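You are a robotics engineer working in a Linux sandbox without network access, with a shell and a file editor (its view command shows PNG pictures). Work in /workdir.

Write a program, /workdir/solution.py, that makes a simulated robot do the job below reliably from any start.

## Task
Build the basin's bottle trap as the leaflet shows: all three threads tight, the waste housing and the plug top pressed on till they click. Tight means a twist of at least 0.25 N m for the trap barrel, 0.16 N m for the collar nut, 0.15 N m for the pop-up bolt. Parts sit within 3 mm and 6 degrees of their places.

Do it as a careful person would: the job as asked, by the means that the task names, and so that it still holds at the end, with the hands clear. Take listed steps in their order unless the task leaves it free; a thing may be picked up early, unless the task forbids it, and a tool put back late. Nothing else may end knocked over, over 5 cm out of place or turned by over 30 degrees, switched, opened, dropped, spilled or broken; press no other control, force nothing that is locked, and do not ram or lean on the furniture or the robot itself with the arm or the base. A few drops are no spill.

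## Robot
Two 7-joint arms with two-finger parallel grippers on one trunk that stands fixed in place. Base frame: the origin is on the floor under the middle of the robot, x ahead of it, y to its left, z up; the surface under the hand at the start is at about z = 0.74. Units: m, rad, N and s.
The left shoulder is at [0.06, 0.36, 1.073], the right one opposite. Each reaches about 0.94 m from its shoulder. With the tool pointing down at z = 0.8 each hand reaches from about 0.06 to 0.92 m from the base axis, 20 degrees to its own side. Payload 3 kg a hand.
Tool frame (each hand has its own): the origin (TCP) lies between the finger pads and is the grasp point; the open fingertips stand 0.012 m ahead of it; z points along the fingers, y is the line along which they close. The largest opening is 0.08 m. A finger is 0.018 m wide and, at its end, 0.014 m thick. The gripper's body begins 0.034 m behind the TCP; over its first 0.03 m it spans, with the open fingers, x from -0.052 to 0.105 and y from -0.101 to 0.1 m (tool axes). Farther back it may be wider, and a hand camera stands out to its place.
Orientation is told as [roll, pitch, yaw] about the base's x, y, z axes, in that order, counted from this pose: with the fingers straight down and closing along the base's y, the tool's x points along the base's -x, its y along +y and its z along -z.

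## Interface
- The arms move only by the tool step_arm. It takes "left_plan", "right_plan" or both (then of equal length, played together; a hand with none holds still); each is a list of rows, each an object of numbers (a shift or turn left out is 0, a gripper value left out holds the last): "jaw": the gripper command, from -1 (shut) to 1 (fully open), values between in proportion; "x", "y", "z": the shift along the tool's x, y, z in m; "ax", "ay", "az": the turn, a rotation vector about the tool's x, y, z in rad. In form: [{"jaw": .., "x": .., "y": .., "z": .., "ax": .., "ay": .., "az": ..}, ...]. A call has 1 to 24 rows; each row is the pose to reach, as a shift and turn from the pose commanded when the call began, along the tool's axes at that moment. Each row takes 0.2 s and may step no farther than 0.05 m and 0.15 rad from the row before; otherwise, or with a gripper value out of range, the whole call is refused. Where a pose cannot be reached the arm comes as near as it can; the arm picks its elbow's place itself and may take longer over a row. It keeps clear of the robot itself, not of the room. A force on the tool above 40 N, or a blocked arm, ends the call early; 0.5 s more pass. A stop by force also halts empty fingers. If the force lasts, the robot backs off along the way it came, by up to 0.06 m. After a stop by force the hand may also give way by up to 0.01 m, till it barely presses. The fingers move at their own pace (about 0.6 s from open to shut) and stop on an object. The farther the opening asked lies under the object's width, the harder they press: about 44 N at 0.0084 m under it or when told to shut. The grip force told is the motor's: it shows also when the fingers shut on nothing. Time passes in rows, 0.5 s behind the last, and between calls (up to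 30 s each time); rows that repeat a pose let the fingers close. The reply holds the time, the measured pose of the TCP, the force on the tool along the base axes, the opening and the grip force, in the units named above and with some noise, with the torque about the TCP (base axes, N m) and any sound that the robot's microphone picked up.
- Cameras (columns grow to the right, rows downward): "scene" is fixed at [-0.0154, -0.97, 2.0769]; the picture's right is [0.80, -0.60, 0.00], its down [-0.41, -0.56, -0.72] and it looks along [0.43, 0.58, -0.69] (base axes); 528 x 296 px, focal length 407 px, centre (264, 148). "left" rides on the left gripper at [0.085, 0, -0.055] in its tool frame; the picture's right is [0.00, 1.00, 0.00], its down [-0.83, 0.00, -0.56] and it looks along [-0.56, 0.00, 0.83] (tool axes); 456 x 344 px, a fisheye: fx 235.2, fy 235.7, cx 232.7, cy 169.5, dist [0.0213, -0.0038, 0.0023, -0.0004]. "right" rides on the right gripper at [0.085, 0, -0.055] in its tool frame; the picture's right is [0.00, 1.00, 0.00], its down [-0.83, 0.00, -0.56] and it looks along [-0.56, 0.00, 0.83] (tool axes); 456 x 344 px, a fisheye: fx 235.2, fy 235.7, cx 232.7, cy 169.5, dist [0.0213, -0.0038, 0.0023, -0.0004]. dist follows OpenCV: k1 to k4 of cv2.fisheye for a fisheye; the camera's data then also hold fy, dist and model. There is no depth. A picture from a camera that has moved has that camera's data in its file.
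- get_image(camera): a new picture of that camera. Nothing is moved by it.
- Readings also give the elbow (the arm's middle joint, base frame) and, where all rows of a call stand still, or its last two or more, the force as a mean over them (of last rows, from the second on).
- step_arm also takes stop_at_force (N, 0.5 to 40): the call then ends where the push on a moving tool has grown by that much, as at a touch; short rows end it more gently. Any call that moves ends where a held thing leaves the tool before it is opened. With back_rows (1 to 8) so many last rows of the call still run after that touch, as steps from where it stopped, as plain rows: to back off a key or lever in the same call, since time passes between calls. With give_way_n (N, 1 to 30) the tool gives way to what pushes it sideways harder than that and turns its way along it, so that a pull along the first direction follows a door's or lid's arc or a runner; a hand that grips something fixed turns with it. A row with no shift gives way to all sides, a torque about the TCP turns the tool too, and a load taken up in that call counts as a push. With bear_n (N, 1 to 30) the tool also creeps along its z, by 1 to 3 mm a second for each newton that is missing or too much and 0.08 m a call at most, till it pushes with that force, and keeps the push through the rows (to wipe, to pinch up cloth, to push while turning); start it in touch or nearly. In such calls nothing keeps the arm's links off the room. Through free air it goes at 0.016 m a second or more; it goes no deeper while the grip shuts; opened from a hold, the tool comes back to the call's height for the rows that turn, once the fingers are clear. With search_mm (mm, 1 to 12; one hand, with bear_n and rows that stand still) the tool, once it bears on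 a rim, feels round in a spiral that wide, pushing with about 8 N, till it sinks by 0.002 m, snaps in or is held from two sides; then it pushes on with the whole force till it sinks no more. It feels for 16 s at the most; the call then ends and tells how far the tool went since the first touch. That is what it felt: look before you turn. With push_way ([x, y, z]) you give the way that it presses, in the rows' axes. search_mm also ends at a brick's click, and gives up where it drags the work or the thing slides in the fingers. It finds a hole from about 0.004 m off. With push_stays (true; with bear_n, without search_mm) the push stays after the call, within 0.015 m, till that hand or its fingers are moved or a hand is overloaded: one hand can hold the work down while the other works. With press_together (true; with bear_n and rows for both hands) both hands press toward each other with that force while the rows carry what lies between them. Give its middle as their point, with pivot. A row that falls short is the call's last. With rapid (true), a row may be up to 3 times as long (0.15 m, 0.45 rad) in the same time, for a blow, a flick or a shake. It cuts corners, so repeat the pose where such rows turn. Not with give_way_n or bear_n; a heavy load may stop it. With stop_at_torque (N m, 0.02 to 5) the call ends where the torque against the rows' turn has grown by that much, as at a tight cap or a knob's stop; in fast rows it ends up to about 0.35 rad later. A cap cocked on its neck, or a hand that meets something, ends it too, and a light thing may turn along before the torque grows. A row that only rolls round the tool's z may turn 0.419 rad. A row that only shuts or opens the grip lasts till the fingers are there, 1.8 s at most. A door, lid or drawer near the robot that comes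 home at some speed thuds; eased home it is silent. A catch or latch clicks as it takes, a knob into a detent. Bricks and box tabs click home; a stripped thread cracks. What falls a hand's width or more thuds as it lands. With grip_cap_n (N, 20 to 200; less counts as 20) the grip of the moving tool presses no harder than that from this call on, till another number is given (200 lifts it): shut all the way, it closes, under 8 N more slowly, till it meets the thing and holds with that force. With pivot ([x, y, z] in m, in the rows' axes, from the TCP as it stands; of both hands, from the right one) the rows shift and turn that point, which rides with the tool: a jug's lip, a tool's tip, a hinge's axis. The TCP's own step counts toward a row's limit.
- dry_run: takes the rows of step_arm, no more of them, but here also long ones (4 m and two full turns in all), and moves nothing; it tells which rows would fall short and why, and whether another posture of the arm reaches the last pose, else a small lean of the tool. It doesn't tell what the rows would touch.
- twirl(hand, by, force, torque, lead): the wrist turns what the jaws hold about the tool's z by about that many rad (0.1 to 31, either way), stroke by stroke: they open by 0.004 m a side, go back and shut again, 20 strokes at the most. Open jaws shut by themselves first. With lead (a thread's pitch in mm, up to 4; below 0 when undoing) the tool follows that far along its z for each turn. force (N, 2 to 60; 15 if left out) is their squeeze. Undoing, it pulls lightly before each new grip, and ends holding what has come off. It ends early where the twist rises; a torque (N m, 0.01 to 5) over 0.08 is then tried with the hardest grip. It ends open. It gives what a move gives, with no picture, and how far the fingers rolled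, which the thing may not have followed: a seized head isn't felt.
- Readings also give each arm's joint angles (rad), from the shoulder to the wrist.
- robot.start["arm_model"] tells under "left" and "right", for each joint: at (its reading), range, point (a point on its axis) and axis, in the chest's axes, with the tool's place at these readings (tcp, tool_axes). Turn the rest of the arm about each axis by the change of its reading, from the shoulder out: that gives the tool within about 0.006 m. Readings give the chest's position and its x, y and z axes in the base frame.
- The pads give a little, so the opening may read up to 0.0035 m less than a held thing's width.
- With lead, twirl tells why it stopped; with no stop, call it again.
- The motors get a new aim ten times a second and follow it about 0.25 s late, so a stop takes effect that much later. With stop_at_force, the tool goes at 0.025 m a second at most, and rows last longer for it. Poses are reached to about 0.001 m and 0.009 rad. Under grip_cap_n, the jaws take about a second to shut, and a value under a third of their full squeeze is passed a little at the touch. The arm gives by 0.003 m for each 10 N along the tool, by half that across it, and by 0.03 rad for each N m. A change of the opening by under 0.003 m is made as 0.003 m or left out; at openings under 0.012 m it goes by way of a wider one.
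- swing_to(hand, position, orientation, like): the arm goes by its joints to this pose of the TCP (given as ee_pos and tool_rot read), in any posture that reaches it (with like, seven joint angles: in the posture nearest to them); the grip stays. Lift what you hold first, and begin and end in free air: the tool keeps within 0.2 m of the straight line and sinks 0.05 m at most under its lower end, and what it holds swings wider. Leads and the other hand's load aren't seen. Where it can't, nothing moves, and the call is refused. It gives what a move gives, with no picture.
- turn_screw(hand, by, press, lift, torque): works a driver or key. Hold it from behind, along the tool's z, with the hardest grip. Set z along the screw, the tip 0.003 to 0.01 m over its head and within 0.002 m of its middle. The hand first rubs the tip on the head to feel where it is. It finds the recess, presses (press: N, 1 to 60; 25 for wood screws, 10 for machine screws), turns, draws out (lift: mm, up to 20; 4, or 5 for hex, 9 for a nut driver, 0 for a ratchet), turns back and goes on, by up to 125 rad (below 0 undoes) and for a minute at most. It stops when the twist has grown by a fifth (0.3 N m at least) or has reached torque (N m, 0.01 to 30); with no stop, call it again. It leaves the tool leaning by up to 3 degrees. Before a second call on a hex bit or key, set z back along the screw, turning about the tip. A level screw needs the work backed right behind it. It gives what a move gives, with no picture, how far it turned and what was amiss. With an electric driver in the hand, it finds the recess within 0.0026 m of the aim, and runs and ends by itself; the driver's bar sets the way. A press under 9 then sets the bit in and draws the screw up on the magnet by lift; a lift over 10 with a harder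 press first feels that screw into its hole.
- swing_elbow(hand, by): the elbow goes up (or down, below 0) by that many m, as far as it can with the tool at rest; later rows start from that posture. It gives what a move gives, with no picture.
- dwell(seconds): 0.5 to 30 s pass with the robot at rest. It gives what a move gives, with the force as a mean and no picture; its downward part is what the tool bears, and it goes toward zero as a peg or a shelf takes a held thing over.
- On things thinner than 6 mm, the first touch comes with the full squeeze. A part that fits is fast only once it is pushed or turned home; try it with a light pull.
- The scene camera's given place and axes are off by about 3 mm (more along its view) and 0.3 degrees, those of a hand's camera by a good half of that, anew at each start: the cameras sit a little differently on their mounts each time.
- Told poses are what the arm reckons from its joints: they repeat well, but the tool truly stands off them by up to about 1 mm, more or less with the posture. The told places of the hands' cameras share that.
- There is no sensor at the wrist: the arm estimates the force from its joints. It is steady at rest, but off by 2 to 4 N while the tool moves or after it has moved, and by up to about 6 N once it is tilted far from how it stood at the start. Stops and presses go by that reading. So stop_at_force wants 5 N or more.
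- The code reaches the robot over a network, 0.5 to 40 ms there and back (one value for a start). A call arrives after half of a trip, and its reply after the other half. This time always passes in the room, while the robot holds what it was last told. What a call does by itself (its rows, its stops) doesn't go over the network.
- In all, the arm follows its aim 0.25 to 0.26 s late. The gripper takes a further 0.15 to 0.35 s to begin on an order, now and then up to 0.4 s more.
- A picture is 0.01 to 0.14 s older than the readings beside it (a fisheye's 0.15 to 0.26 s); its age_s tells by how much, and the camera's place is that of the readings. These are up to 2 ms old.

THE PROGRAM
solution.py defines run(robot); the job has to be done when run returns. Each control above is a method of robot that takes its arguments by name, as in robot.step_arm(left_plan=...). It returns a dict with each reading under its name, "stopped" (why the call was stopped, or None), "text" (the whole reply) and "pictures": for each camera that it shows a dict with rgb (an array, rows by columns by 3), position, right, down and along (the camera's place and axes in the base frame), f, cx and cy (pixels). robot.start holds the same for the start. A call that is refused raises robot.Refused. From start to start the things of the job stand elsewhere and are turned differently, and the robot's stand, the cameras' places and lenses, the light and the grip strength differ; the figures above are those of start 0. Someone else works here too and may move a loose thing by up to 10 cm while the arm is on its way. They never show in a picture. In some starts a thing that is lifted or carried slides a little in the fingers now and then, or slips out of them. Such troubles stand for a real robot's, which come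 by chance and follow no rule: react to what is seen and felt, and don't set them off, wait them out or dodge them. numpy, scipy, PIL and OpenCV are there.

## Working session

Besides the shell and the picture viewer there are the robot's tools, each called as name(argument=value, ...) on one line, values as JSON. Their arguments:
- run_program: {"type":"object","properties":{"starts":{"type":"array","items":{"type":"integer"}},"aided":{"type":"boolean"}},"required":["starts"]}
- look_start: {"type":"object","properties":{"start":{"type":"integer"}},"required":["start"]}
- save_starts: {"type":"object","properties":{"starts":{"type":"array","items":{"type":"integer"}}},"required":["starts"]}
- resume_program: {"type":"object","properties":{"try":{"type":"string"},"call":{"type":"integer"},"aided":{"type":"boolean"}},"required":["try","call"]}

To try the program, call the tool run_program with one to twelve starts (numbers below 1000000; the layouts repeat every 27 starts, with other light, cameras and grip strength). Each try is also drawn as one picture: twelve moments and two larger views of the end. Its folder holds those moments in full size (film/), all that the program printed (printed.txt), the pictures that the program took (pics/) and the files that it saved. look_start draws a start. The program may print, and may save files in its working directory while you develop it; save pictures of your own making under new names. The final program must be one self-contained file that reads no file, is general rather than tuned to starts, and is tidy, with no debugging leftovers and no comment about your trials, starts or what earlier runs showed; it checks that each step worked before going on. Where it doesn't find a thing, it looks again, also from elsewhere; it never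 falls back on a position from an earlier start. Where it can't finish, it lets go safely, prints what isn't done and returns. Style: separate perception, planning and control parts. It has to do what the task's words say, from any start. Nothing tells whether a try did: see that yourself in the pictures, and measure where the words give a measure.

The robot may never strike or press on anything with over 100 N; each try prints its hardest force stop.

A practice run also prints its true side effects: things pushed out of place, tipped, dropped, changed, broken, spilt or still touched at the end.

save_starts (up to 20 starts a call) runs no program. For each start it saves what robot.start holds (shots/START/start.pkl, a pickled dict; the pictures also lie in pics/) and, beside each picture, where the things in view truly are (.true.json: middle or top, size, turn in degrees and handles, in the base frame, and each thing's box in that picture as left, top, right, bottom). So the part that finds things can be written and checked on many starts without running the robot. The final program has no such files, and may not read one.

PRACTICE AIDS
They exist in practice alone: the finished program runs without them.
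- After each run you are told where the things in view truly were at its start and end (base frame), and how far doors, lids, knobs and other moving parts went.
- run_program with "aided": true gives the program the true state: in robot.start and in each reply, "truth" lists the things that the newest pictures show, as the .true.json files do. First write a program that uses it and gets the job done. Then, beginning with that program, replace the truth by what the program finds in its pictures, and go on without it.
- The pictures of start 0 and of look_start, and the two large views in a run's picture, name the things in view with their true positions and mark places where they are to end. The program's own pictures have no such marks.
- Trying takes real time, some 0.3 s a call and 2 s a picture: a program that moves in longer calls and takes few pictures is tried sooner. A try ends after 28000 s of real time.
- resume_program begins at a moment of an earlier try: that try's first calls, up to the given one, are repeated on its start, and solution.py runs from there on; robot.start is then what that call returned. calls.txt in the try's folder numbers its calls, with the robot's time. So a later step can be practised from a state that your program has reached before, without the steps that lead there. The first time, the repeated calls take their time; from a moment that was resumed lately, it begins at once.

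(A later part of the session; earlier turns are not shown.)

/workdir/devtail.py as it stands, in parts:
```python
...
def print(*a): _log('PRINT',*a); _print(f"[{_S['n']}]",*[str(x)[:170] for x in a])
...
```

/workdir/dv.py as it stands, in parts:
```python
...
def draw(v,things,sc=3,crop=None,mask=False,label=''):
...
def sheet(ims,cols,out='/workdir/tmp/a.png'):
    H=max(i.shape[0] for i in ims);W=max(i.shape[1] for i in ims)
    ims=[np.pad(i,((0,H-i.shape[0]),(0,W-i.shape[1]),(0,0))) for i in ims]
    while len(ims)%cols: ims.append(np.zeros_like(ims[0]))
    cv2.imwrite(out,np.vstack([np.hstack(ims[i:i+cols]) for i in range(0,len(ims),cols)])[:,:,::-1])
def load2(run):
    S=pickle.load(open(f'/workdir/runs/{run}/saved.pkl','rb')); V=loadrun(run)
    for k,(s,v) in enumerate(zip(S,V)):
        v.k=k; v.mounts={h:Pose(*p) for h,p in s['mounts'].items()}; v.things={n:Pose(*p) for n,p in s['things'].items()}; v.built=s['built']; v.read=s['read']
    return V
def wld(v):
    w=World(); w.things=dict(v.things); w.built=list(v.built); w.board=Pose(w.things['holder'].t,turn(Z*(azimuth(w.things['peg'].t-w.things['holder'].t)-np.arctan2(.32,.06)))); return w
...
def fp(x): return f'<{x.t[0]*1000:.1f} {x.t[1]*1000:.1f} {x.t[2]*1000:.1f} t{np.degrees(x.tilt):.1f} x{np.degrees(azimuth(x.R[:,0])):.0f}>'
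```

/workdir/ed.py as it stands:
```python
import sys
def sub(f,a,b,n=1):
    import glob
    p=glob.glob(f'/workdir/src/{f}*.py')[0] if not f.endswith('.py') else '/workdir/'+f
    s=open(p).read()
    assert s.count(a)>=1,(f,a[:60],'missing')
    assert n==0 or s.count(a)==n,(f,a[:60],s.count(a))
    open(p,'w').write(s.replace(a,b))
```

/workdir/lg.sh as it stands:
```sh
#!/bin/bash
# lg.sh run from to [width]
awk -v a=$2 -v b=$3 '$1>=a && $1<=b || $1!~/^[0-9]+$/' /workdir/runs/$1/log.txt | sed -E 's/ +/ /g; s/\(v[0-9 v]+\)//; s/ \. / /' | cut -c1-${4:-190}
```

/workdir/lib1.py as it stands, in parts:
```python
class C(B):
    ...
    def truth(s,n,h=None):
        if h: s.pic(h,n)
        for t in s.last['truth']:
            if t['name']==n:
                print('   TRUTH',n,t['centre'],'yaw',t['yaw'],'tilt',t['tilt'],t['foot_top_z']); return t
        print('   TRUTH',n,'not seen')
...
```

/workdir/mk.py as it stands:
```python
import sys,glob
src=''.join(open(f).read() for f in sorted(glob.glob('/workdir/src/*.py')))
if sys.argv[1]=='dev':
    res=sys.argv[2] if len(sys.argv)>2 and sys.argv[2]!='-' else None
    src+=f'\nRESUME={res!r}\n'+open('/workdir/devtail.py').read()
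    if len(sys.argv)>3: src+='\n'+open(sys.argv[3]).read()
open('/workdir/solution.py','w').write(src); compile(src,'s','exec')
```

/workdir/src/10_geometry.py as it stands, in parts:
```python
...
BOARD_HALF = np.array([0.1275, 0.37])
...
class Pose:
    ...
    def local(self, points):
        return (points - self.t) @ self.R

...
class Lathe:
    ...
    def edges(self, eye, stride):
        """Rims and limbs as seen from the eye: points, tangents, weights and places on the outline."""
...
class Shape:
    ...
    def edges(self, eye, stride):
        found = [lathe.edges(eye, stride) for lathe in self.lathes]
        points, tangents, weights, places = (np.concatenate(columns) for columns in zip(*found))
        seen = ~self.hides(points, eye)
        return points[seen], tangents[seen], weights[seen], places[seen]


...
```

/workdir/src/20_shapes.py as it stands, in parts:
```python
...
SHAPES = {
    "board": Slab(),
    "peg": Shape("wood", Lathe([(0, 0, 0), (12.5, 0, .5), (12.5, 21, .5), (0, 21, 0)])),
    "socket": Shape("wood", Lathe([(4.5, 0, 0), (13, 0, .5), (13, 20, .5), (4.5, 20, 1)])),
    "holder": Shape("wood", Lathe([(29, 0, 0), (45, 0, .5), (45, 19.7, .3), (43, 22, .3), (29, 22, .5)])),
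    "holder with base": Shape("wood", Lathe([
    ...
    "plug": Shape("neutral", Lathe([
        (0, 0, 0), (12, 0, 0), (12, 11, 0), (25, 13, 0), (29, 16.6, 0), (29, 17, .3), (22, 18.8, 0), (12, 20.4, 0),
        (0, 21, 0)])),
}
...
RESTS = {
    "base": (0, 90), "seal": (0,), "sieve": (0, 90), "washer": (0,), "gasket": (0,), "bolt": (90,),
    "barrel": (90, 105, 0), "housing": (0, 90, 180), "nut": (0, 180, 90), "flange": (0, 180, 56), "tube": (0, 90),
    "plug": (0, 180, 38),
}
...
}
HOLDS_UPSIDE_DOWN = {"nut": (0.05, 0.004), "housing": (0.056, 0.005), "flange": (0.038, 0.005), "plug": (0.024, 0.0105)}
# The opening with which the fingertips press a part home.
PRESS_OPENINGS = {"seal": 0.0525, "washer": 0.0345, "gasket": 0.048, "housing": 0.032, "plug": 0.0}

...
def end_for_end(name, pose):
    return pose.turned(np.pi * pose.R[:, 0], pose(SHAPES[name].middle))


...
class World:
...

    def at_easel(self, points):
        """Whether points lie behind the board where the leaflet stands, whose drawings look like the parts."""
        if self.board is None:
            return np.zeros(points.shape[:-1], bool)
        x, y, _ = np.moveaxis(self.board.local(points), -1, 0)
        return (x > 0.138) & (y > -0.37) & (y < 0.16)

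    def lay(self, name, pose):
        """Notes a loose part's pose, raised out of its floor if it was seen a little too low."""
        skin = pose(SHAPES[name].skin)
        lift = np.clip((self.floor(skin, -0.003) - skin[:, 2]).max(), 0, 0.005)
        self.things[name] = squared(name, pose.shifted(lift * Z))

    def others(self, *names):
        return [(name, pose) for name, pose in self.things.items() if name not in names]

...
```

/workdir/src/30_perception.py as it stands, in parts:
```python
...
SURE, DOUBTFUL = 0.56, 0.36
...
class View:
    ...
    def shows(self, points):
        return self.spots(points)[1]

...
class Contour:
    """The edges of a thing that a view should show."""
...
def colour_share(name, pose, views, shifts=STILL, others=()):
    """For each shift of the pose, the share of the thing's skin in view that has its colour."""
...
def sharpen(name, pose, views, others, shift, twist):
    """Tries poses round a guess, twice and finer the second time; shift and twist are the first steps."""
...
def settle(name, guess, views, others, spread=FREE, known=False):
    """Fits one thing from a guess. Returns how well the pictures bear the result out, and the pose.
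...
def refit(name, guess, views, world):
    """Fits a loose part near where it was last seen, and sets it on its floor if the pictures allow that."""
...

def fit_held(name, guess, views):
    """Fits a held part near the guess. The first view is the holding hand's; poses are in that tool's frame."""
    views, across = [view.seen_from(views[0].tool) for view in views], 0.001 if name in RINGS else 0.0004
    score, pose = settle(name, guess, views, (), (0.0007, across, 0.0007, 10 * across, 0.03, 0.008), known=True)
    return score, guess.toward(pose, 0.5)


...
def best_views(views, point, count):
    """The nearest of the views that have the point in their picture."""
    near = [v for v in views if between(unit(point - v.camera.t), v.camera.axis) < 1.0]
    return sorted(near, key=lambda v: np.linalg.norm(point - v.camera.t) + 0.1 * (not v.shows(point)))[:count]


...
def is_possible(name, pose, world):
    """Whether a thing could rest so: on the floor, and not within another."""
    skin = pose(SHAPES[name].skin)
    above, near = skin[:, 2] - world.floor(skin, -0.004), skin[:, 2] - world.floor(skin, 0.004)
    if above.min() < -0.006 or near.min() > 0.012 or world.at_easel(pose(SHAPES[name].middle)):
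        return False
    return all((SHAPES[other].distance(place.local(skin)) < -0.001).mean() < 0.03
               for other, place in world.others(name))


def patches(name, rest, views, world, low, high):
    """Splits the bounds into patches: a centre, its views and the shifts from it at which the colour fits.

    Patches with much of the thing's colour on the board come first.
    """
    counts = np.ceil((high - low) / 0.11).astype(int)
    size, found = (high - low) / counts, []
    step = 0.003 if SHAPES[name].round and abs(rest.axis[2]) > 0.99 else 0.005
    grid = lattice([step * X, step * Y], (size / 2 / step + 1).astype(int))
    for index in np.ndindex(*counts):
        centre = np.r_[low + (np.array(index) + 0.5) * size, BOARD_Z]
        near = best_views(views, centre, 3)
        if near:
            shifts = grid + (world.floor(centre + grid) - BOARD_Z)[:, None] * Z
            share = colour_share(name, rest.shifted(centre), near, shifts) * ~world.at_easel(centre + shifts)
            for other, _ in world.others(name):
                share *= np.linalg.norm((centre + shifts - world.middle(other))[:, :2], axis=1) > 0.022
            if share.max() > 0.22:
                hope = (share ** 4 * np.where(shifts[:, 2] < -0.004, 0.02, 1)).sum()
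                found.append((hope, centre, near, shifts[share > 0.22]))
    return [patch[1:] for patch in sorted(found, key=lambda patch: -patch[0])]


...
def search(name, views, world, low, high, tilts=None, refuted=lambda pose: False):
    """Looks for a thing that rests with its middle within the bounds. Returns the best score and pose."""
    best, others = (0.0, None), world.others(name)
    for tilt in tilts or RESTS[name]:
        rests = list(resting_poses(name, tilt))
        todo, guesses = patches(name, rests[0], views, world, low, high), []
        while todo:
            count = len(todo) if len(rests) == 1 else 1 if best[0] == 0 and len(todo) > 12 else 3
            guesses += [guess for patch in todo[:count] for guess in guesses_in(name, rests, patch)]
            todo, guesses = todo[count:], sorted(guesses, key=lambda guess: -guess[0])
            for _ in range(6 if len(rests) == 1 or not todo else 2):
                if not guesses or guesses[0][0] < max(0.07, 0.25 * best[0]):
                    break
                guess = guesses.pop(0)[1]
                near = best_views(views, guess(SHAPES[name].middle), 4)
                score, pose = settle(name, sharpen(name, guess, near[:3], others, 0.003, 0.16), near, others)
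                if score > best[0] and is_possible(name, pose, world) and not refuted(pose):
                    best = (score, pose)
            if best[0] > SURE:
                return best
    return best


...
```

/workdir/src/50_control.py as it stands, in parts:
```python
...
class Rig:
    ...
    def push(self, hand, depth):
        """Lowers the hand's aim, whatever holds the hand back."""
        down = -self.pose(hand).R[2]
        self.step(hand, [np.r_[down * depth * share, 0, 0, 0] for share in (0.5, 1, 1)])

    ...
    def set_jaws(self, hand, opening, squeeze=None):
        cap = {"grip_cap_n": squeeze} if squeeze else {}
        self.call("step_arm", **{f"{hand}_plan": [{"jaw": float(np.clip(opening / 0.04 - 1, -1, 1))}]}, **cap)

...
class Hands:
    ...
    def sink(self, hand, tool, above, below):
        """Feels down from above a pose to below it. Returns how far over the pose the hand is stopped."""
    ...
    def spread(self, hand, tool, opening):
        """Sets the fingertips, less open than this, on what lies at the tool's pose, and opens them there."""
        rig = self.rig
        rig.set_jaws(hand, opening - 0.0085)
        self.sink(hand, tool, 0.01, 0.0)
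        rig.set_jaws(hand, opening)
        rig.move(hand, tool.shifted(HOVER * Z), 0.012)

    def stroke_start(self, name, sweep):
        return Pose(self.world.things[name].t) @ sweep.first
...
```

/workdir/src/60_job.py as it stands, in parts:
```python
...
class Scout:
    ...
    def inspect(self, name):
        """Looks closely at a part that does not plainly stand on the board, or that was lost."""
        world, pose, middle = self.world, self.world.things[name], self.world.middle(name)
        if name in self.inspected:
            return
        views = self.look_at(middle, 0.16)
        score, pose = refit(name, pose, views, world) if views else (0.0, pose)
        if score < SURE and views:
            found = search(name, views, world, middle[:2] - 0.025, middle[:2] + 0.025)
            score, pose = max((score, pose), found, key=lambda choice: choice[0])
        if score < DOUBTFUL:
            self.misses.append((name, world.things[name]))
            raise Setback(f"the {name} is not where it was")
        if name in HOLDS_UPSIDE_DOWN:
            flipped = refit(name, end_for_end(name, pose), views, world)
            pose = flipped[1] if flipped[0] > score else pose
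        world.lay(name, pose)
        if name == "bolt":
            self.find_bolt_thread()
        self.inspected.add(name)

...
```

```bash
cd /workdir; ./lg.sh 040_start22 917 928 200 | cut -c1-150 | tail -8;  ./lg.sh 040_start22 942 953 200 | cut -c1-150| tail -7; ./lg.sh 040_start10 0 2000 200 | grep -v '_leave\|look_at\|swing\|feel\|travel' | grep -A14 '===== barrel' | head -32
```

```text
 925 1476 refit plug <876.7 -145.4 767.0 t171.3 x131>  -> (0.4379 <877.5 -145.5 766.3 t167.7 x130>) mid[0.8754, -0.1447, 0.756] TRUTH [0.869, -0.144, 
 925 1476 take right plug G<0.8 -0.8 -4.0 t22.0 x-45>w0.024
 927 1480 PRINT While fitting the plug: the right arm fell short of its aim
 927 1480 recover
 927 1480 relocate plug [0.8754, -0.1447, 0.756]
 927 1480 find plug [0.8754, -0.1447, 0.756]
 927 1480 look_at [0.8754, -0.1447, 0.778] 0.25
 927 1480 travel right <822.4 -158.9 930.2 t180.0 x-165> 0.08
 949 1508 take right plug G<0.3 -1.1 -4.0 t22.0 x-75>w0.024
 952 1512 PRINT While fitting the plug: the right arm fell short of its aim
 952 1512 recover
 952 1512 relocate plug [0.8744, -0.1437, 0.7563]
 952 1512 find plug [0.8744, -0.1437, 0.7563]
 952 1512 look_at [0.8744, -0.1437, 0.778] 0.25
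 952 1512 travel right <821.5 -157.9 930.2 t180.0 x-165> 0.08
 113 174 ===== barrel real997 cpu197
 113 174 inspect barrel
 119 182 refit barrel <482.7 33.9 787.6 t109.5 x95>  -> (0.2503 <481.2 41.1 787.9 t107.0 x94>) mid[0.5145, 0.058, 0.7736] TRUTH [0.838, 0.203, 0.773] t93 y-169.0 
 119 182 search barrel  [0.4917, 0.0088] [0.5417, 0.0588] -> (0.1912 <539.4 25.1 776.9 t88.8 x0>) mid[0.5562, 0.0612, 0.7726] TRUTH [0.838, 0.203, 0.773] t93 y-169.0 cpu14
 119 182 PRINT While fitting the barrel: the barrel is not where it was
 119 182 recover
 119 182 relocate barrel [0.5167, 0.0338, 0.7756]
 119 182 find barrel [0.5167, 0.0338, 0.7756]
 125 204 search barrel  [0.3867, -0.0962] [0.6467, 0.1638] -> (0.3018 <548.6 150.7 776.4 t100.3 x92>) mid[0.5834, 0.1683, 0.7678] TRUTH [0.838, 0.203, 0.773] t93 y-169.0 cpu42
 150 262 search barrel  [0.5129, -0.5015] [0.9679, 0.4385] -> (0.5838 <550.2 -92.3 762.8 t70.2 x99>) mid[0.5139, -0.0765, 0.7685] TRUTH [0.838, 0.203, 0.773] t93 y-169.0 cpu84
 150 262 ===== barrel real1300 cpu341
 150 262 inspect barrel
 156 298 refit barrel <550.2 -92.3 767.0 t70.2 x99>  -> (0.107 <543.0 -84.8 767.9 t69.5 x101>) mid[0.5061, -0.0704, 0.7736] TRUTH [0.838, 0.203, 0.773] t93 y-169.0 cpu2
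 156 298 search barrel  [0.4913, -0.1175] [0.5413, -0.0675] -> (0.2173 <556.9 -135.5 738.1 t8.5 x-155>) mid[0.5372, -0.1394, 0.7727] TRUTH [0.838, 0.203, 0.773] t93 y-169.0 cpu15
 156 298 PRINT While fitting the barrel: the barrel is not where it was
 156 298 recover
 156 298 relocate barrel [0.5163, -0.0925, 0.7791]
 156 298 find barrel [0.5163, -0.0925, 0.7791]
 162 322 search barrel  [0.3863, -0.2225] [0.6463, 0.0375] -> (0.2691 <536.2 -68.5 766.6 t89.0 x-93>) mid[0.5713, -0.0876, 0.7659] TRUTH [0.838, 0.203, 0.773] t93 y-169.0 cpu40
 186 377 search barrel  [0.5129, -0.5015] [0.9679, 0.4385] -> (0.5705 <482.5 33.3 786.3 t109.5 x94>) mid[0.5154, 0.0501, 0.7707] TRUTH [0.838, 0.203, 0.773] t93 y-169.0 cpu152
 186 377 ===== barrel real1675 cpu552
 186 377 inspect barrel
 192 413 refit barrel <482.5 33.3 786.3 t109.5 x94>  -> (0.1244 <475.9 32.3 788.5 t107.7 x95>) mid[0.5088, 0.0488, 0.7729] TRUTH [0.838, 0.203, 0.773] t93 y-169.0 
 192 413 search barrel  [0.4915, 0.008] [0.5415, 0.058] -> (0.2067 <552.6 13.2 780.4 t108.1 x-87>) mid[0.5193, -0.0061, 0.7694] TRUTH [0.838, 0.203, 0.773] t93 y-169.0 cpu15
 192 413 PRINT While fitting the barrel: the barrel is not where it was
 192 413 recover
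 192 413 relocate barrel [0.5165, 0.033, 0.7743]
 192 413 find barrel [0.5165, 0.033, 0.7743]
 198 436 search barrel  [0.3865, -0.097] [0.6465, 0.163] -> (0.2844 <632.0 -103.1 747.8 t14.4 x-14>) mid[0.6396, -0.1073, 0.7869] TRUTH [0.838, 0.203, 0.773] t93 y-169.0 cpu34
 222 491 search barrel  [0.5129, -0.5015] [0.9679, 0.4385] -> (0.5704 <550.5 255.3 764.5 t70.5 x96>) mid[0.5148, 0.272, 0.7714] TRUTH [0.838, 0.203, 0.773] t93 y-169.0 cpu83
 222 491 ===== barrel real1964 cpu686
 222 491 inspect barrel
```

```bash
cd /workdir; cat > tmp/v.py <<'EOF'
exec(open('/workdir/dv.py').read())
V=load2('040_start10'); vs=[v for v in V if 125<int(v.name)<=150]; n=[v for v in V if int(v.name)>150][0]
p=n.things['barrel']; ims=[]
nv=best_views(vs,p(SHAPES['barrel'].middle),4)
for v in nv[:3]: ims.append(draw(v,{'barrel':p},1.4,None,label=v.name))
t=[v.truth['barrel'] for v in V if 'barrel' in v.truth][0]
nv=best_views(vs,t(SHAPES['barrel'].middle),4); w=wld(vs[-1]); w.things.pop('barrel',None)
s,q=settle('barrel',sharpen('barrel',t,nv[:3],w.others('barrel'),0.003,0.16),nv,w.others('barrel')); print(s,fp(q),is_possible('barrel',q,w),colour_share('barrel',q,nv))
for v in nv[:3]: ims.append(draw(v,{'barrel':q},1.4,None,label=v.name))
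sheet(ims,3)
print({k:fp(x) for k,x in w.things.items()})
EOF
python tmp/v.py; grep -h 'search barrel' runs/040_start24/log.txt | cut -c1-200 | head -3
```

```text
0.5143348399132261 <861.7 170.4 776.8 t92.5 x-168> True [0.8]
{'holder': '<740.4 -31.5 748.0 t0.0 x0>', 'peg': '<800.7 288.4 748.0 t0.0 x0>', 'socket': '<670.1 -346.5 748.0 t0.0 x0>', 'base': '<740.2 -30.1 747.8 t0.5 x-0>', 'gasket': '<672.3 -255.2 756.6 t0.1 x0>', 'washer': '<837.8 335.6 748.1 t0.8 x0>', 'bolt': '<696.1 -374.7 759.3 t90.7 x-35>', 'housing': '<746.4 -139.1 748.2 t0.5 x-0>', 'nut': '<605.2 -144.0 745.6 t14.1 x1>', 'flange': '<823.1 -225.8 748.1 t0.2 x1>', 'tube': '<806.6 66.4 748.0 t0.1 x-0>', 'plug': '<828.1 -407.2 744.4 t23.9 x92>', 'sieve': '<741.0 -30.2 752.0 t0.1 x-0>', 'seal': '<740.8 -30.1 790.0 t0.1 x-0>'}
  49     56  search barrel (v0 v1 v2 v3 v4 v5) . [0.5134, -0.4013] [0.9684, 0.5387] -> (0.5494 <483.2 460.5 789.7 t109.5 x92>) mid[0.5164, 0.4778, 0.7755] TRUTH [0.813, 0.27, 0.772] t93 y-177.0 cpu201
 140    220  search barrel (v32 v33) . [0.4921, 0.4354] [0.5421, 0.4854] -> (0.1713 <588.9 503.3 780.2 t105.4 x90>) mid[0.5543, 0.5183, 0.7667] TRUTH [0.813, 0.27, 0.772] t93 y-177.0 cpu11
 146    239    search barrel (v34 v35) . [0.3871, 0.3304] [0.6471, 0.5904] -> (0.2875 <596.0 322.6 790.4 t112.1 x-87>) mid[0.5634, 0.3054, 0.7747] TRUTH [0.813, 0.27, 0.772] t93 y-177.0 cpu40
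```

View /workdir/tmp/a.png

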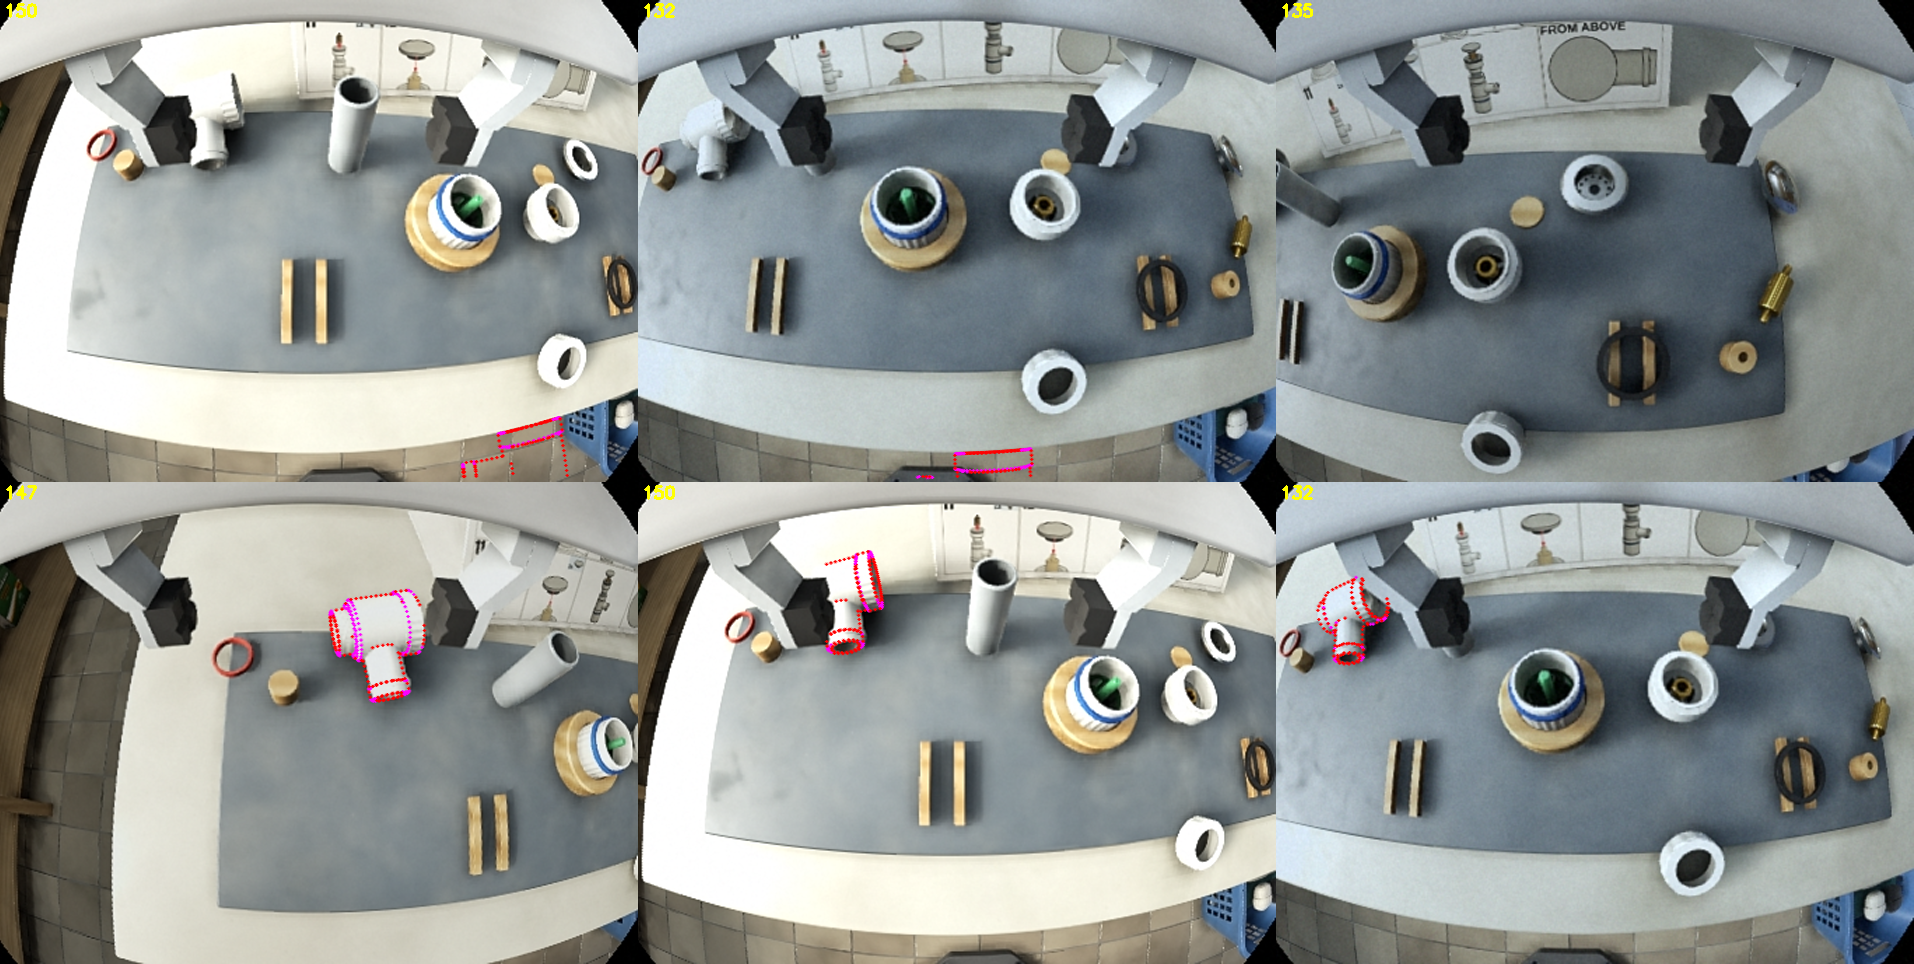

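```bash
cd /workdir; grep -n 'at_easel' src/*; cat > tmp/e.py <<'EOF'
import sys; sys.path.insert(0,'/workdir')
from ed import sub
sub('20','''    def at_easel(self, points):
        """Whether points lie behind the board where the leaflet stands, whose drawings look like the parts."""
        if self.board is None:
            return np.zeros(points.shape[:-1], bool)
        x, y, _ = np.moveaxis(self.board.local(points), -1, 0)
        return (x > 0.138) & (y > -0.37) & (y < 0.16)
''','''    def credit(self, points):
        """How much a find counts at each point: not at all off the table's front or within the leaflet's easel,
        and less just before the leaflet, whose drawings look like the parts."""
        if self.board is None:
            return np.ones(points.shape[:-1])
        x, y, _ = np.moveaxis(self.board.local(points), -1, 0)
        before_leaflet = (x > 0.138) & (y > -0.37) & (y < 0.16)
        return np.where(before_leaflet, 0.72 * (x < 0.19), x > -BOARD_HALF[0] - 0.06)
''')
sub('30',' or world.at_easel(pose(SHAPES[name].middle)):',':')
sub('30','* ~world.at_easel(centre + shifts)','* (world.credit(centre + shifts) > 0)')
sub('30','''                if score > best[0] and is_possible''','''                in_view = max((view.shows(pose(SHAPES[name].skin)).mean() for view in near), default=0)
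                score *= min(1.5 * in_view, 1) * float(world.credit(pose(SHAPES[name].middle)))
                if score > best[0] and is_possible''')
sub('20','''        (0, 0, 0), (12, 0, 0), (12, 11, 0), (25, 13, 0), (29, 16.6, 0), (29, 17, .3), (22, 18.8, 0), (12, 20.4, 0),
        (0, 21, 0)])),''','''        (5.2, 0, 1), (14.8, 0, .5), (14.8, 11.5, 0), (28.3, 11.5, .5), (29, 12.3, 0), (29, 16.6, 0), (29, 17, .3),
        (22, 18.8, 0), (12, 20.4, 0), (0, 21, 0), (0, 11, 0), (4, 11, 0)])),''')
sub('20','''HOLDS_UPSIDE_DOWN = {"nut": (0.05, 0.004), "housing": (0.056, 0.005), "flange": (0.038, 0.005), "plug": (0.024, 0.0105)}''',
'''HOLDS_UPSIDE_DOWN = {
    "nut": (0.05, 0.004), "housing": (0.056, 0.005), "flange": (0.038, 0.005), "plug": (0.0296, 0.0115),
}''')
sub('30','''def fit_held(name, guess, views):''','''def either_way_up(name, score, pose, views, world):
    """A fitted pose or the one end for end, whichever explains more of the pictures' edges."""
    def merit(found):
        return found[0] * sum(Contour(view, name, found[1]).weights.sum() for view in views) ** 0.3

    return max((score, pose), refit(name, end_for_end(name, pose), views, world), key=merit)[1]


def fit_held(name, guess, views):''')
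sub('60','''        if name in HOLDS_UPSIDE_DOWN:
            flipped = refit(name, end_for_end(name, pose), views, world)
            pose = flipped[1] if flipped[0] > score else pose
        world.lay(name, pose)
''','''        world.lay(name, either_way_up(name, score, pose, views, world) if name in HOLDS_UPSIDE_DOWN else pose)
''')
sub('50','''        self.sink(hand, tool, 0.01, 0.0)
        rig.set_jaws(hand, opening)
''','''        self.sink(hand, tool, 0.01, 0.0)
        rig.push(hand, 0.0015)
        rig.set_jaws(hand, opening)
        rig.push(hand, -0.0015)
''')
EOF
python tmp/e.py
cat > tmp/surv.py <<'EOF'
import sys,time
exec(open('/workdir/dv.py').read())
for r in sys.argv[1:]:
    V=load2(r); k=next(i for i,v in enumerate(V) if 'sieve' in v.things); vs=V[:6]; ref=V[k]
    for v in vs: v.mounts=ref.mounts
    w=wld(ref); w.built=[]; w.things={n:p for n,p in w.things.items() if n in('holder','peg','socket','base','seal','gasket')}
    T={}
    for v in V[:k]: T.update(v.raw)
    out=r; lo,hi=w.board.t[:2]-BOARD_HALF-0.1,w.board.t[:2]+BOARD_HALF+0.1
    for n in RESTS:
        if n in w.things: continue
        t=time.process_time(); s,p=search(n,vs,w,lo,hi); t=time.process_time()-t
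        e=np.linalg.norm(p(SHAPES[n].middle+(0.0175*X if n=='barrel' else 0))-T[n]['centre'])*1000 if p and n in T else -1
        if s>DOUBTFUL: w.lay(n,p)
        out+=f' {n[:3]}{s:.2f}'+(f'!ERR{e:.0f}' if not 0<=e<6 else '')+(f'({t:.0f}s)' if t>20 else '')
    print(out,flush=True)
EOF
(OMP_NUM_THREADS=1 python tmp/surv.py 040_start{10,4,13,15,17,2} > tmp/s1.txt 2>&1 &  OMP_NUM_THREADS=1 python tmp/surv.py 040_start{24,20,22,25,26,8} > tmp/s2.txt 2>&1; wait); cat tmp/s1.txt tmp/s2.txt
```

```text
src/20_shapes.py:146:    def at_easel(self, points):
src/30_perception.py:392:    if above.min() < -0.006 or near.min() > 0.012 or world.at_easel(pose(SHAPES[name].middle)):
src/30_perception.py:412:            share = colour_share(name, rest.shifted(centre), near, shifts) * ~world.at_easel(centre + shifts)
Still running in the background as job /tmp/bash_jobs.1000/6192d5139ae8 (pid 9551).
```

```bash
cd /workdir; cat tmp/s1.txt tmp/s2.txt
```

```text
040_start10 sie0.72 was0.76 bol0.60 bar0.54(219s) hou0.70 nut0.82 fla0.71 tub0.78 plu0.60
040_start4 sie0.70 was0.74 bol0.45 bar0.60(26s) hou0.71 nut0.83 fla0.71 tub0.79 plu0.69
040_start13 sie0.66 was0.76 bol0.63 bar0.59(21s) hou0.71 nut0.80 fla0.69 tub0.74 plu0.63
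040_start15 sie0.64 was0.72 bol0.63 bar0.53(214s) hou0.72 nut0.83 fla0.71 tub0.63 plu0.63
040_start17 sie0.64 was0.74 bol0.62 bar0.53(212s) hou0.63 nut0.72 fla0.66 tub0.70 plu0.61
040_start2 sie0.60 was0.68 bol0.59 bar0.56!ERR35(212s) hou0.69 nut0.76 fla0.65 tub0.61 plu0.62
040_start24 sie0.64 was0.65 bol0.54 bar0.52(203s) hou0.67 nut0.78 fla0.68 tub0.65 plu0.60
040_start20 sie0.62 was0.77 bol0.65 bar0.57 hou0.67 nut0.75 fla0.70 tub0.75 plu0.55!ERR360
040_start22 sie0.53 was0.73 bol0.58 bar0.56(205s) hou0.67 nut0.78 fla0.69 tub0.59 plu0.55
040_start25 sie0.70 was0.74 bol0.60 bar0.60 hou0.73 nut0.80 fla0.69 tub0.65 plu0.69
040_start26 sie0.68 was0.59 bol0.62 bar0.59 hou0.72 nut0.81 fla0.73 tub0.61 plu0.62
040_start8 sie0.63 was0.50 bol0.57 bar0.62(22s) hou0.64 nut0.74 fla0.65 tub0.65 plu0.61
```

```bash
cd /workdir; cat > tmp/v.py <<'EOF'
exec(open('/workdir/dv.py').read())
ims=[]
for r,n in(('040_start20','plug'),('040_start2','barrel')):
    V=load2(r); k=next(i for i,v in enumerate(V) if 'sieve' in v.things); vs=V[:6]; ref=V[k]
    for v in vs: v.mounts=ref.mounts
    w=wld(ref); w.built=[]; q=w.things.pop(n); print(fp(q),[v.raw[n] for v in vs if n in v.raw][0]['centre'],[v.raw[n]['centre'] for v in V[:k] if n in v.raw][-1])
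    lo,hi=w.board.t[:2]-BOARD_HALF-0.1,w.board.t[:2]+BOARD_HALF+0.1
    if n=='plug': s,p=search(n,vs,w,lo,hi)
    else: s,p=search(n,vs,w,q.t[:2]-0.08,q.t[:2]+0.08)
    print(s,fp(p))
    for v in best_views(vs,p.t,2): ims.append(draw(v,{n:p},3,(p(SHAPES[n].middle),70),label=v.name))
sheet(ims,4)
EOF
python tmp/v.py
```

```text
<755.7 -403.6 744.8 t28.9 x92> [0.758, -0.41, 0.755] [0.758, -0.41, 0.755]
0.5463013890407851 <863.9 -68.1 749.0 t49.9 x0>
<610.1 305.0 778.2 t102.6 x149> [0.608, 0.266, 0.768] [0.608, 0.266, 0.768]
0.5566138274479902 <610.1 305.0 776.3 t102.6 x148>
```

View /workdir/tmp/a.png

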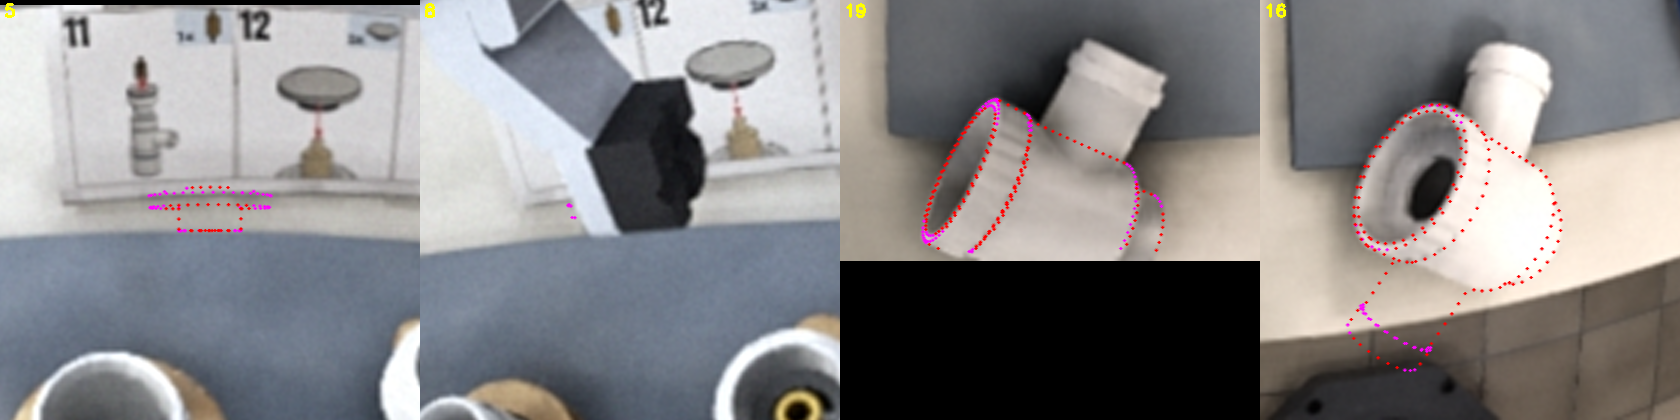

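```bash
cd /workdir; sed -i 's/"plug": (0, 180, 38)/"plug": (0, 180, 24)/' src/20_shapes.py; cat > tmp/v.py <<'EOF'
exec(open('/workdir/dv.py').read())
n='plug'
for r in sorted(glob.glob('runs/040_start*'))+sorted(glob.glob('runs/038_start*')):
    r=r[5:]; V=load2(r); k=next((i for i,v in enumerate(V) if 'sieve' in v.things),None)
    if k is None: continue
    vs=V[:6]; ref=V[k]
    for v in vs: v.mounts=ref.mounts
    w=wld(ref); w.built=[]; w.things.pop(n,None); t=[v.raw[n] for v in V[:k] if n in v.raw][0]
    lo,hi=w.board.t[:2]-BOARD_HALF-0.1,w.board.t[:2]+BOARD_HALF+0.1
    s,p=search(n,vs,w,lo,hi); print(r[3:],f"{s:.2f} e{np.linalg.norm(p(SHAPES[n].middle)-t['centre'])*1000:.0f} t{np.degrees(p.tilt):.0f}/{t['tilt']}",end=' | ',flush=True)
EOF
python tmp/v.py; grep -n '===== plug' runs/040_start20/log.txt | head -3; cat > extra_w.py <<'EOF'
EOF
python mk.py dev /workdir/runs/040_start20/state836.pkl
```

```text
_start10 0.60 e3 t27/20 | _start13 0.63 e2 t5/0 | _start15 0.63 e2 t5/0 | _start17 0.61 e3 t24/21 | _start2 0.62 e2 t4/0 | _start20 0.54 e2 t33/24 | _start22 0.55 e4 t33/26 | _start24 0.60 e2 t7/0 | _start25 0.69 e4 t5/0 | _start26 0.62 e3 t6/0 | _start4 0.69 e1 t6/0 | _start8 0.61 e1 t1/0 | _start12 0.70 e2 t1/0 | _start13 0.64 e3 t5/0 | _start14 0.59 e2 t6/0 | _start16 0.64 e2 t6/0 | _start17 0.64 e3 t24/21 | _start18 0.66 e2 t5/0 | _start20 0.52 e1 t34/24 | _start21 0.71 e3 t6/0 | _start22 0.55 e3 t33/26 | _start23 0.68 e2 t6/0 | _start7 0.56 e3 t5/0 | _start9 0.63 e3 t5/0 | 580: 804   1246 ===== plug real2446 cpu150
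609: 836   1287 ===== plug real2484 cpu153
632: 863   1319 ===== plug real2514 cpu156
```

resume_program(try="040_start20", call=836, aided=true)

```text
start 20: the program ran to its end; ended at 1468 s after 129 calls; force stops 0; side effects: none; picture: runs/050_start20/film.png
truly, at the start (base frame, m): hair sieve middle [0.758, 0.166, 0.777], turned 126.0 degrees; base seal middle [0.672, 0.105, 0.759], turned -90.0 degrees; dip tube middle [0.781, 0.096, 0.797], turned -118.0 degrees; tube washer middle [0.616, 0.054, 0.751], turned -79.0 degrees; waste gasket middle [0.672, -0.255, 0.76], turned -90.0 degrees; strainer flange middle [0.658, -0.166, 0.757], turned -106.0 degrees; trap barrel middle [0.617, 0.307, 0.771], turned -116.0 degrees; collar nut middle [0.637, -0.051, 0.758], turned 74.0 degrees; waste housing middle [0.767, -0.163, 0.769], turned -86.0 degrees; pop-up bolt middle [0.756, -0.336, 0.759], turned 34.0 degrees; plug top middle [0.758, -0.41, 0.755], turned -22.0 degrees; trap base middle [0.74, -0.03, 0.776], turned -90.0 degrees; grey draining board middle [0.74, -0.03, 0.755], turned -90.0 degrees
truly, at the end (base frame, m): base seal middle [0.74, -0.03, 0.792], turned 87.0 degrees; dip tube middle [0.739, -0.03, 0.859], turned 24.0 degrees; waste gasket middle [0.74, -0.03, 0.933], turned -117.0 degrees; strainer flange middle [0.739, -0.03, 0.931], turned -134.0 degrees; trap barrel middle [0.738, -0.013, 0.831], turned 95.0 degrees; collar nut middle [0.74, -0.03, 0.867], turned -122.0 degrees; waste housing middle [0.739, -0.03, 0.913], turned -111.0 degrees; pop-up bolt middle [0.739, -0.03, 0.941], turned -44.0 degrees; plug top middle [0.739, -0.03, 0.971], turned -37.0 degrees
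[897] While fitting the plug: stopped in row 1 (left hand): the held thing left the tool; the commanded pose is now the measured one
[965] The trap is built
```

```bash
cd /workdir; ./lg.sh 050_start20 836 1100 180 | grep -v '_leave\|look_at\|swing\|feel\|inspect\|travel' | head -50
```

```text
 836 1288 ===== plug real1614 cpu1
 842 1294 refit plug <820.7 -445.6 740.7 t6.3 x146>  -> (0.6226 <822.8 -448.0 732.3 t4.4 x145>) mid[0.8227, -0.4488, 0.7428] 
 842 1294 refit plug <822.6 -449.6 753.3 t175.6 x145>  -> (0.72 <823.3 -448.0 760.8 t180.0 x145>) mid[0.8233, -0.448, 0.7503] 
 842 1294 turn_over plug
 842 1294 to_free_spot -> Carry(0.0 right G<0.0 -0.0 -2.5 t0.0 x165>w0.0296) 
 847 1305 refit plug <823.3 -448.0 760.9 t180.0 x145>  -> (0.6963 <823.2 -448.1 760.9 t180.0 x145>) mid[0.8232, -0.4481, 0.7504] 
 850 1307 refit plug <823.2 -448.1 760.9 t180.0 x145>  -> (0.713 <823.3 -448.4 760.8 t180.0 x145>) mid[0.8233, -0.4484, 0.7503] 
 850 1307 take right plug G<0.0 -0.0 -2.5 t0.0 x165>w0.0296
 855 1314 grip right 0.0296 200 -> None w0.0285 f38.9 
 857 1316 fit_held plug <0.0 -0.0 2.5 t0.0 x-165>  -> (0.4765 <-0.0 0.2 2.7 t0.1 x-165>) d[-0.0, 0.0002, 0.0002] a0.001 mid[0.8232, -0.448, 0.7797] TRUTH [0.824, -0.449, 0.78] t179
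 857 1316 hold_as right <-0.0 0.2 2.7 t0.1 x-165>
 857 1316 pass_over right <540.0 0.0 1080.0 t90.0 x0> G<0.0 0.0 16.5 t180.0 x-105>w0.058
 868 1338 grip left 0.058 200 -> None w0.056 f38.8 
 868 1338 let_go right 0.0386 0.075
 870 1342 set_down left
 877 1356 let_go left 0.067
 880 1359 refit plug <740.9 179.7 749.0 t0.2 x-15>  -> (0.6537 <740.6 179.9 748.1 t0.0 x-15>) mid[0.7406, 0.1799, 0.7586] TRUTH [0.741, 0.179, 0.758] t0 y0.0 
 880 1359 to_trap plug -> Carry(0.3 left G<-0.2 -0.4 17.6 t172.0 x60>w0.058) 
 885 1369 refit plug <740.6 179.9 748.1 t0.0 x-15>  -> (0.6385 <740.6 179.9 748.0 t0.0 x-15>) mid[0.7406, 0.1799, 0.7585] TRUTH [0.741, 0.179, 0.758] t0 y0.0 
 888 1371 refit plug <740.6 179.9 748.0 t0.0 x-15>  -> (0.664 <740.7 180.2 748.0 t0.0 x-15>) mid[0.7407, 0.1801, 0.7585] TRUTH [0.741, 0.179, 0.758] t0 y0.0 
 888 1371 take left plug G<-0.2 -0.4 17.6 t172.0 x60>w0.058
 893 1378 grip left 0.058 200 -> None w0.0566 f39.0 
 895 1380 fit_held plug <-2.0 -0.0 17.5 t172.0 x60>  -> (0.209 <-2.0 -0.0 17.5 t172.2 x60>) d[0.0, -0.0, 0.0] a0.003 mid[0.7403, 0.1804, 0.7886] TRUTH [0.727, 0.165, 0.758] t0 y-2.
 895 1380 put_on left plug [24]
 897 1381 STOPPED stopped in row 1 (left hand): the held thing left the tool; the commanded pose is now the measured one
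 897 1381 PRINT While fitting the plug: stopped in row 1 (left hand): the held thing left the tool; the commanded pose is now the measured one
 897 1381 recover
 897 1381 let_go left 0.079 0.04
 899 1384 relocate plug [0.7401, 0.1799, 0.8008]
 899 1384 find plug [0.7401, 0.1799, 0.8008]
 905 1390 search plug  [0.6101, 0.0499] [0.8701, 0.3099] -> (0.5936 <727.0 165.7 748.5 t4.1 x-0>) mid[0.7266, 0.1651, 0.759] TRUTH [0.727, 0.165, 0.758] t0 y-2.0 
 905 1390 ===== plug real1718 cpu9
 911 1397 refit plug <727.0 165.7 748.9 t4.1 x65>  -> (0.636 <726.7 165.1 748.0 t0.0 x65>) mid[0.7267, 0.1651, 0.7585] TRUTH [0.727, 0.165, 0.758] t0 y-2.0 
 911 1397 refit plug <726.7 165.1 769.0 t180.0 x65>  -> (0.4221 <726.3 165.2 777.5 t179.4 x65>) mid[0.7264, 0.1652, 0.767] TRUTH [0.727, 0.165, 0.758] t0 y-2.0 
 911 1397 to_trap plug -> Carry(0.3 left G<-0.4 0.1 17.6 t172.0 x165>w0.058) 
 915 1402 refit plug <726.7 165.1 748.0 t0.0 x65>  -> (0.6414 <726.3 165.2 748.0 t0.0 x65>) mid[0.7263, 0.1652, 0.7585] TRUTH [0.727, 0.165, 0.758] t0 y-2.0 
 918 1403 refit plug <726.3 165.2 748.0 t0.0 x65>  -> (0.6489 <726.4 165.3 748.0 t0.0 x65>) mid[0.7264, 0.1653, 0.7585] TRUTH [0.727, 0.165, 0.758] t0 y-2.0 
 918 1403 take left plug G<-0.4 0.1 17.6 t172.0 x165>w0.058
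 922 1410 grip left 0.058 200 -> None w0.056 f38.7 
 924 1412 fit_held plug <2.0 0.0 17.5 t172.0 x165>  -> (0.676 <2.0 -0.0 17.5 t172.3 x165>) d[-0.0, -0.0, 0.0] a0.004 mid[0.7264, 0.1653, 0.7887] TRUTH [0.727, 0.165, 0.789] t1 y-2.
 924 1412 hold_as left <2.0 -0.0 17.5 t172.3 x165>
 924 1412 put_on left plug [24]
 930 1420 fit_held plug <2.0 -0.0 17.5 t172.3 x165>  -> (0.6437 <2.1 0.0 17.6 t171.9 x165>) d[0.0001, 0.0, 0.0] a0.006 mid[0.7376, -0.0301, 1.0044] TRUTH [0.738, -0.03, 1.004] t0 y
 930 1420 hold_as left <2.1 0.0 17.6 t171.9 x165>
 930 1420 fit_slid plug <2.0 -0.0 17.5 t172.3 x165>  -> (0.6743 <-0.0 0.2 19.5 t173.3 x165>) d[-0.002, 0.0002, 0.002] a0.019 mid[0.7397, -0.0294, 1.0027] TRUTH [0.738, -0.03, 1.004
 930 1420 aim_at bolt  ((plug <736.7 -29.6 992.3 t0.2 x-16>) (plug <737.6 -30.1 993.9 t0.3 x29>)) -> True <737.9 -28.6 910.9 t0.8 x0>TRUTH [0.739, -0.03, 0.941] t0 y-45.0 
 930 1420 lower left <738.0 -29.5 978.7 t171.9 x-165> 0.01 0.003
 933 1426 sink left <738.0 -29.5 978.7 t171.9 x-165> 0.013 0.004 -> 0.0002234 
 933 1426 let_go left 0.067
 940 1434 fit_on_trap plug  -> (0.676 <738.2 -29.2 961.0 t0.4 x-0>) mid[0.7382, -0.0292, 0.9715] TRUTH [0.739, -0.03, 0.972] t0 y-37.0 
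```

```bash
cd /workdir; ./lg.sh 040_start13 49 130 175 | grep -v '_leave\|look_at\|swing\|feel\|travel' | grep -B6 -m1 'no hand has room' ; echo; ./lg.sh 040_start26 374 480 185 | grep -v '_leave\|look_at\|swing\|feel\|travel' | head -22
```

```text
 374 606 fit_on_trap tube  -> (0.6997 <739.0 -31.1 809.6 t0.1 x-0>) mid[0.7389, -0.0312, 0.8586] TRUTH [0.739, -0.031, 0.859] t0 y113.0 
 374 606 ===== washer real1135 cpu91
 374 606 inspect washer
 380 615 refit washer <659.2 65.4 754.5 t21.5 x75>  -> (0.7261 <658.8 65.6 748.4 t1.0 x75>) mid[0.6589, 0.0656, 0.7518] TRUTH [0.659, 0.066, 0.751] t0 y117.0 
 380 615 to_trap washer -> Carry(0.0 right G<4.5 -16.6 14.5 t180.0 x-165>w0.0048) 
 387 630 refit washer <658.8 65.6 748.4 t1.0 x75>  -> (0.6314 <660.8 62.4 755.2 t0.0 x75>) mid[0.6608, 0.0624, 0.7586] TRUTH [0.659, 0.066, 0.751] t0 y117.0 
 390 632 refit washer <660.8 62.4 755.2 t0.0 x75>  -> (0.8081 <659.9 65.6 746.7 t0.8 x75>) mid[0.6599, 0.0656, 0.7501] TRUTH [0.659, 0.066, 0.751] t0 y117.0 
 390 632 PRINT While fitting the washer: the washer rests otherwise than was thought
 390 632 recover
 390 632 relocate washer [0.6599, 0.0656, 0.7501]
 390 632 find washer [0.6599, 0.0656, 0.7501]
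 397 640 search washer  [0.5299, -0.0644] [0.7899, 0.1956] -> (0.8462 <660.2 65.3 747.5 t0.5 x-0>) mid[0.6602, 0.0653, 0.7509] TRUTH [0.659, 0.066, 0.751] t0 y117.0 
 397 640 ===== washer real1170 cpu95
 397 640 inspect washer
 404 649 refit washer <660.2 65.3 748.1 t0.5 x-0>  -> (0.7966 <660.3 65.6 747.2 t1.0 x-0>) mid[0.6602, 0.0656, 0.7506] TRUTH [0.659, 0.066, 0.751] t0 y117.0 
 404 649 to_trap washer -> Carry(0.0 right G<-0.0 -17.2 14.5 t180.0 x180>w0.0048) 
 408 658 refit washer <660.3 65.6 748.2 t1.0 x-0>  -> (0.5809 <655.9 65.7 755.4 t0.7 x0>) mid[0.656, 0.0657, 0.7588] TRUTH [0.659, 0.066, 0.751] t0 y117.0 
 408 658 PRINT While fitting the washer: the washer rests otherwise than was thought
 408 658 recover
 408 658 relocate washer [0.656, 0.0657, 0.7588]
 408 658 find washer [0.656, 0.0657, 0.7588]
 415 666 search washer  [0.526, -0.0643] [0.786, 0.1957] -> (0.8491 <660.4 65.2 747.7 t0.7 x-0>) mid[0.6603, 0.0651, 0.7511] TRUTH [0.659, 0.066, 0.751] t0 y117.0 
```

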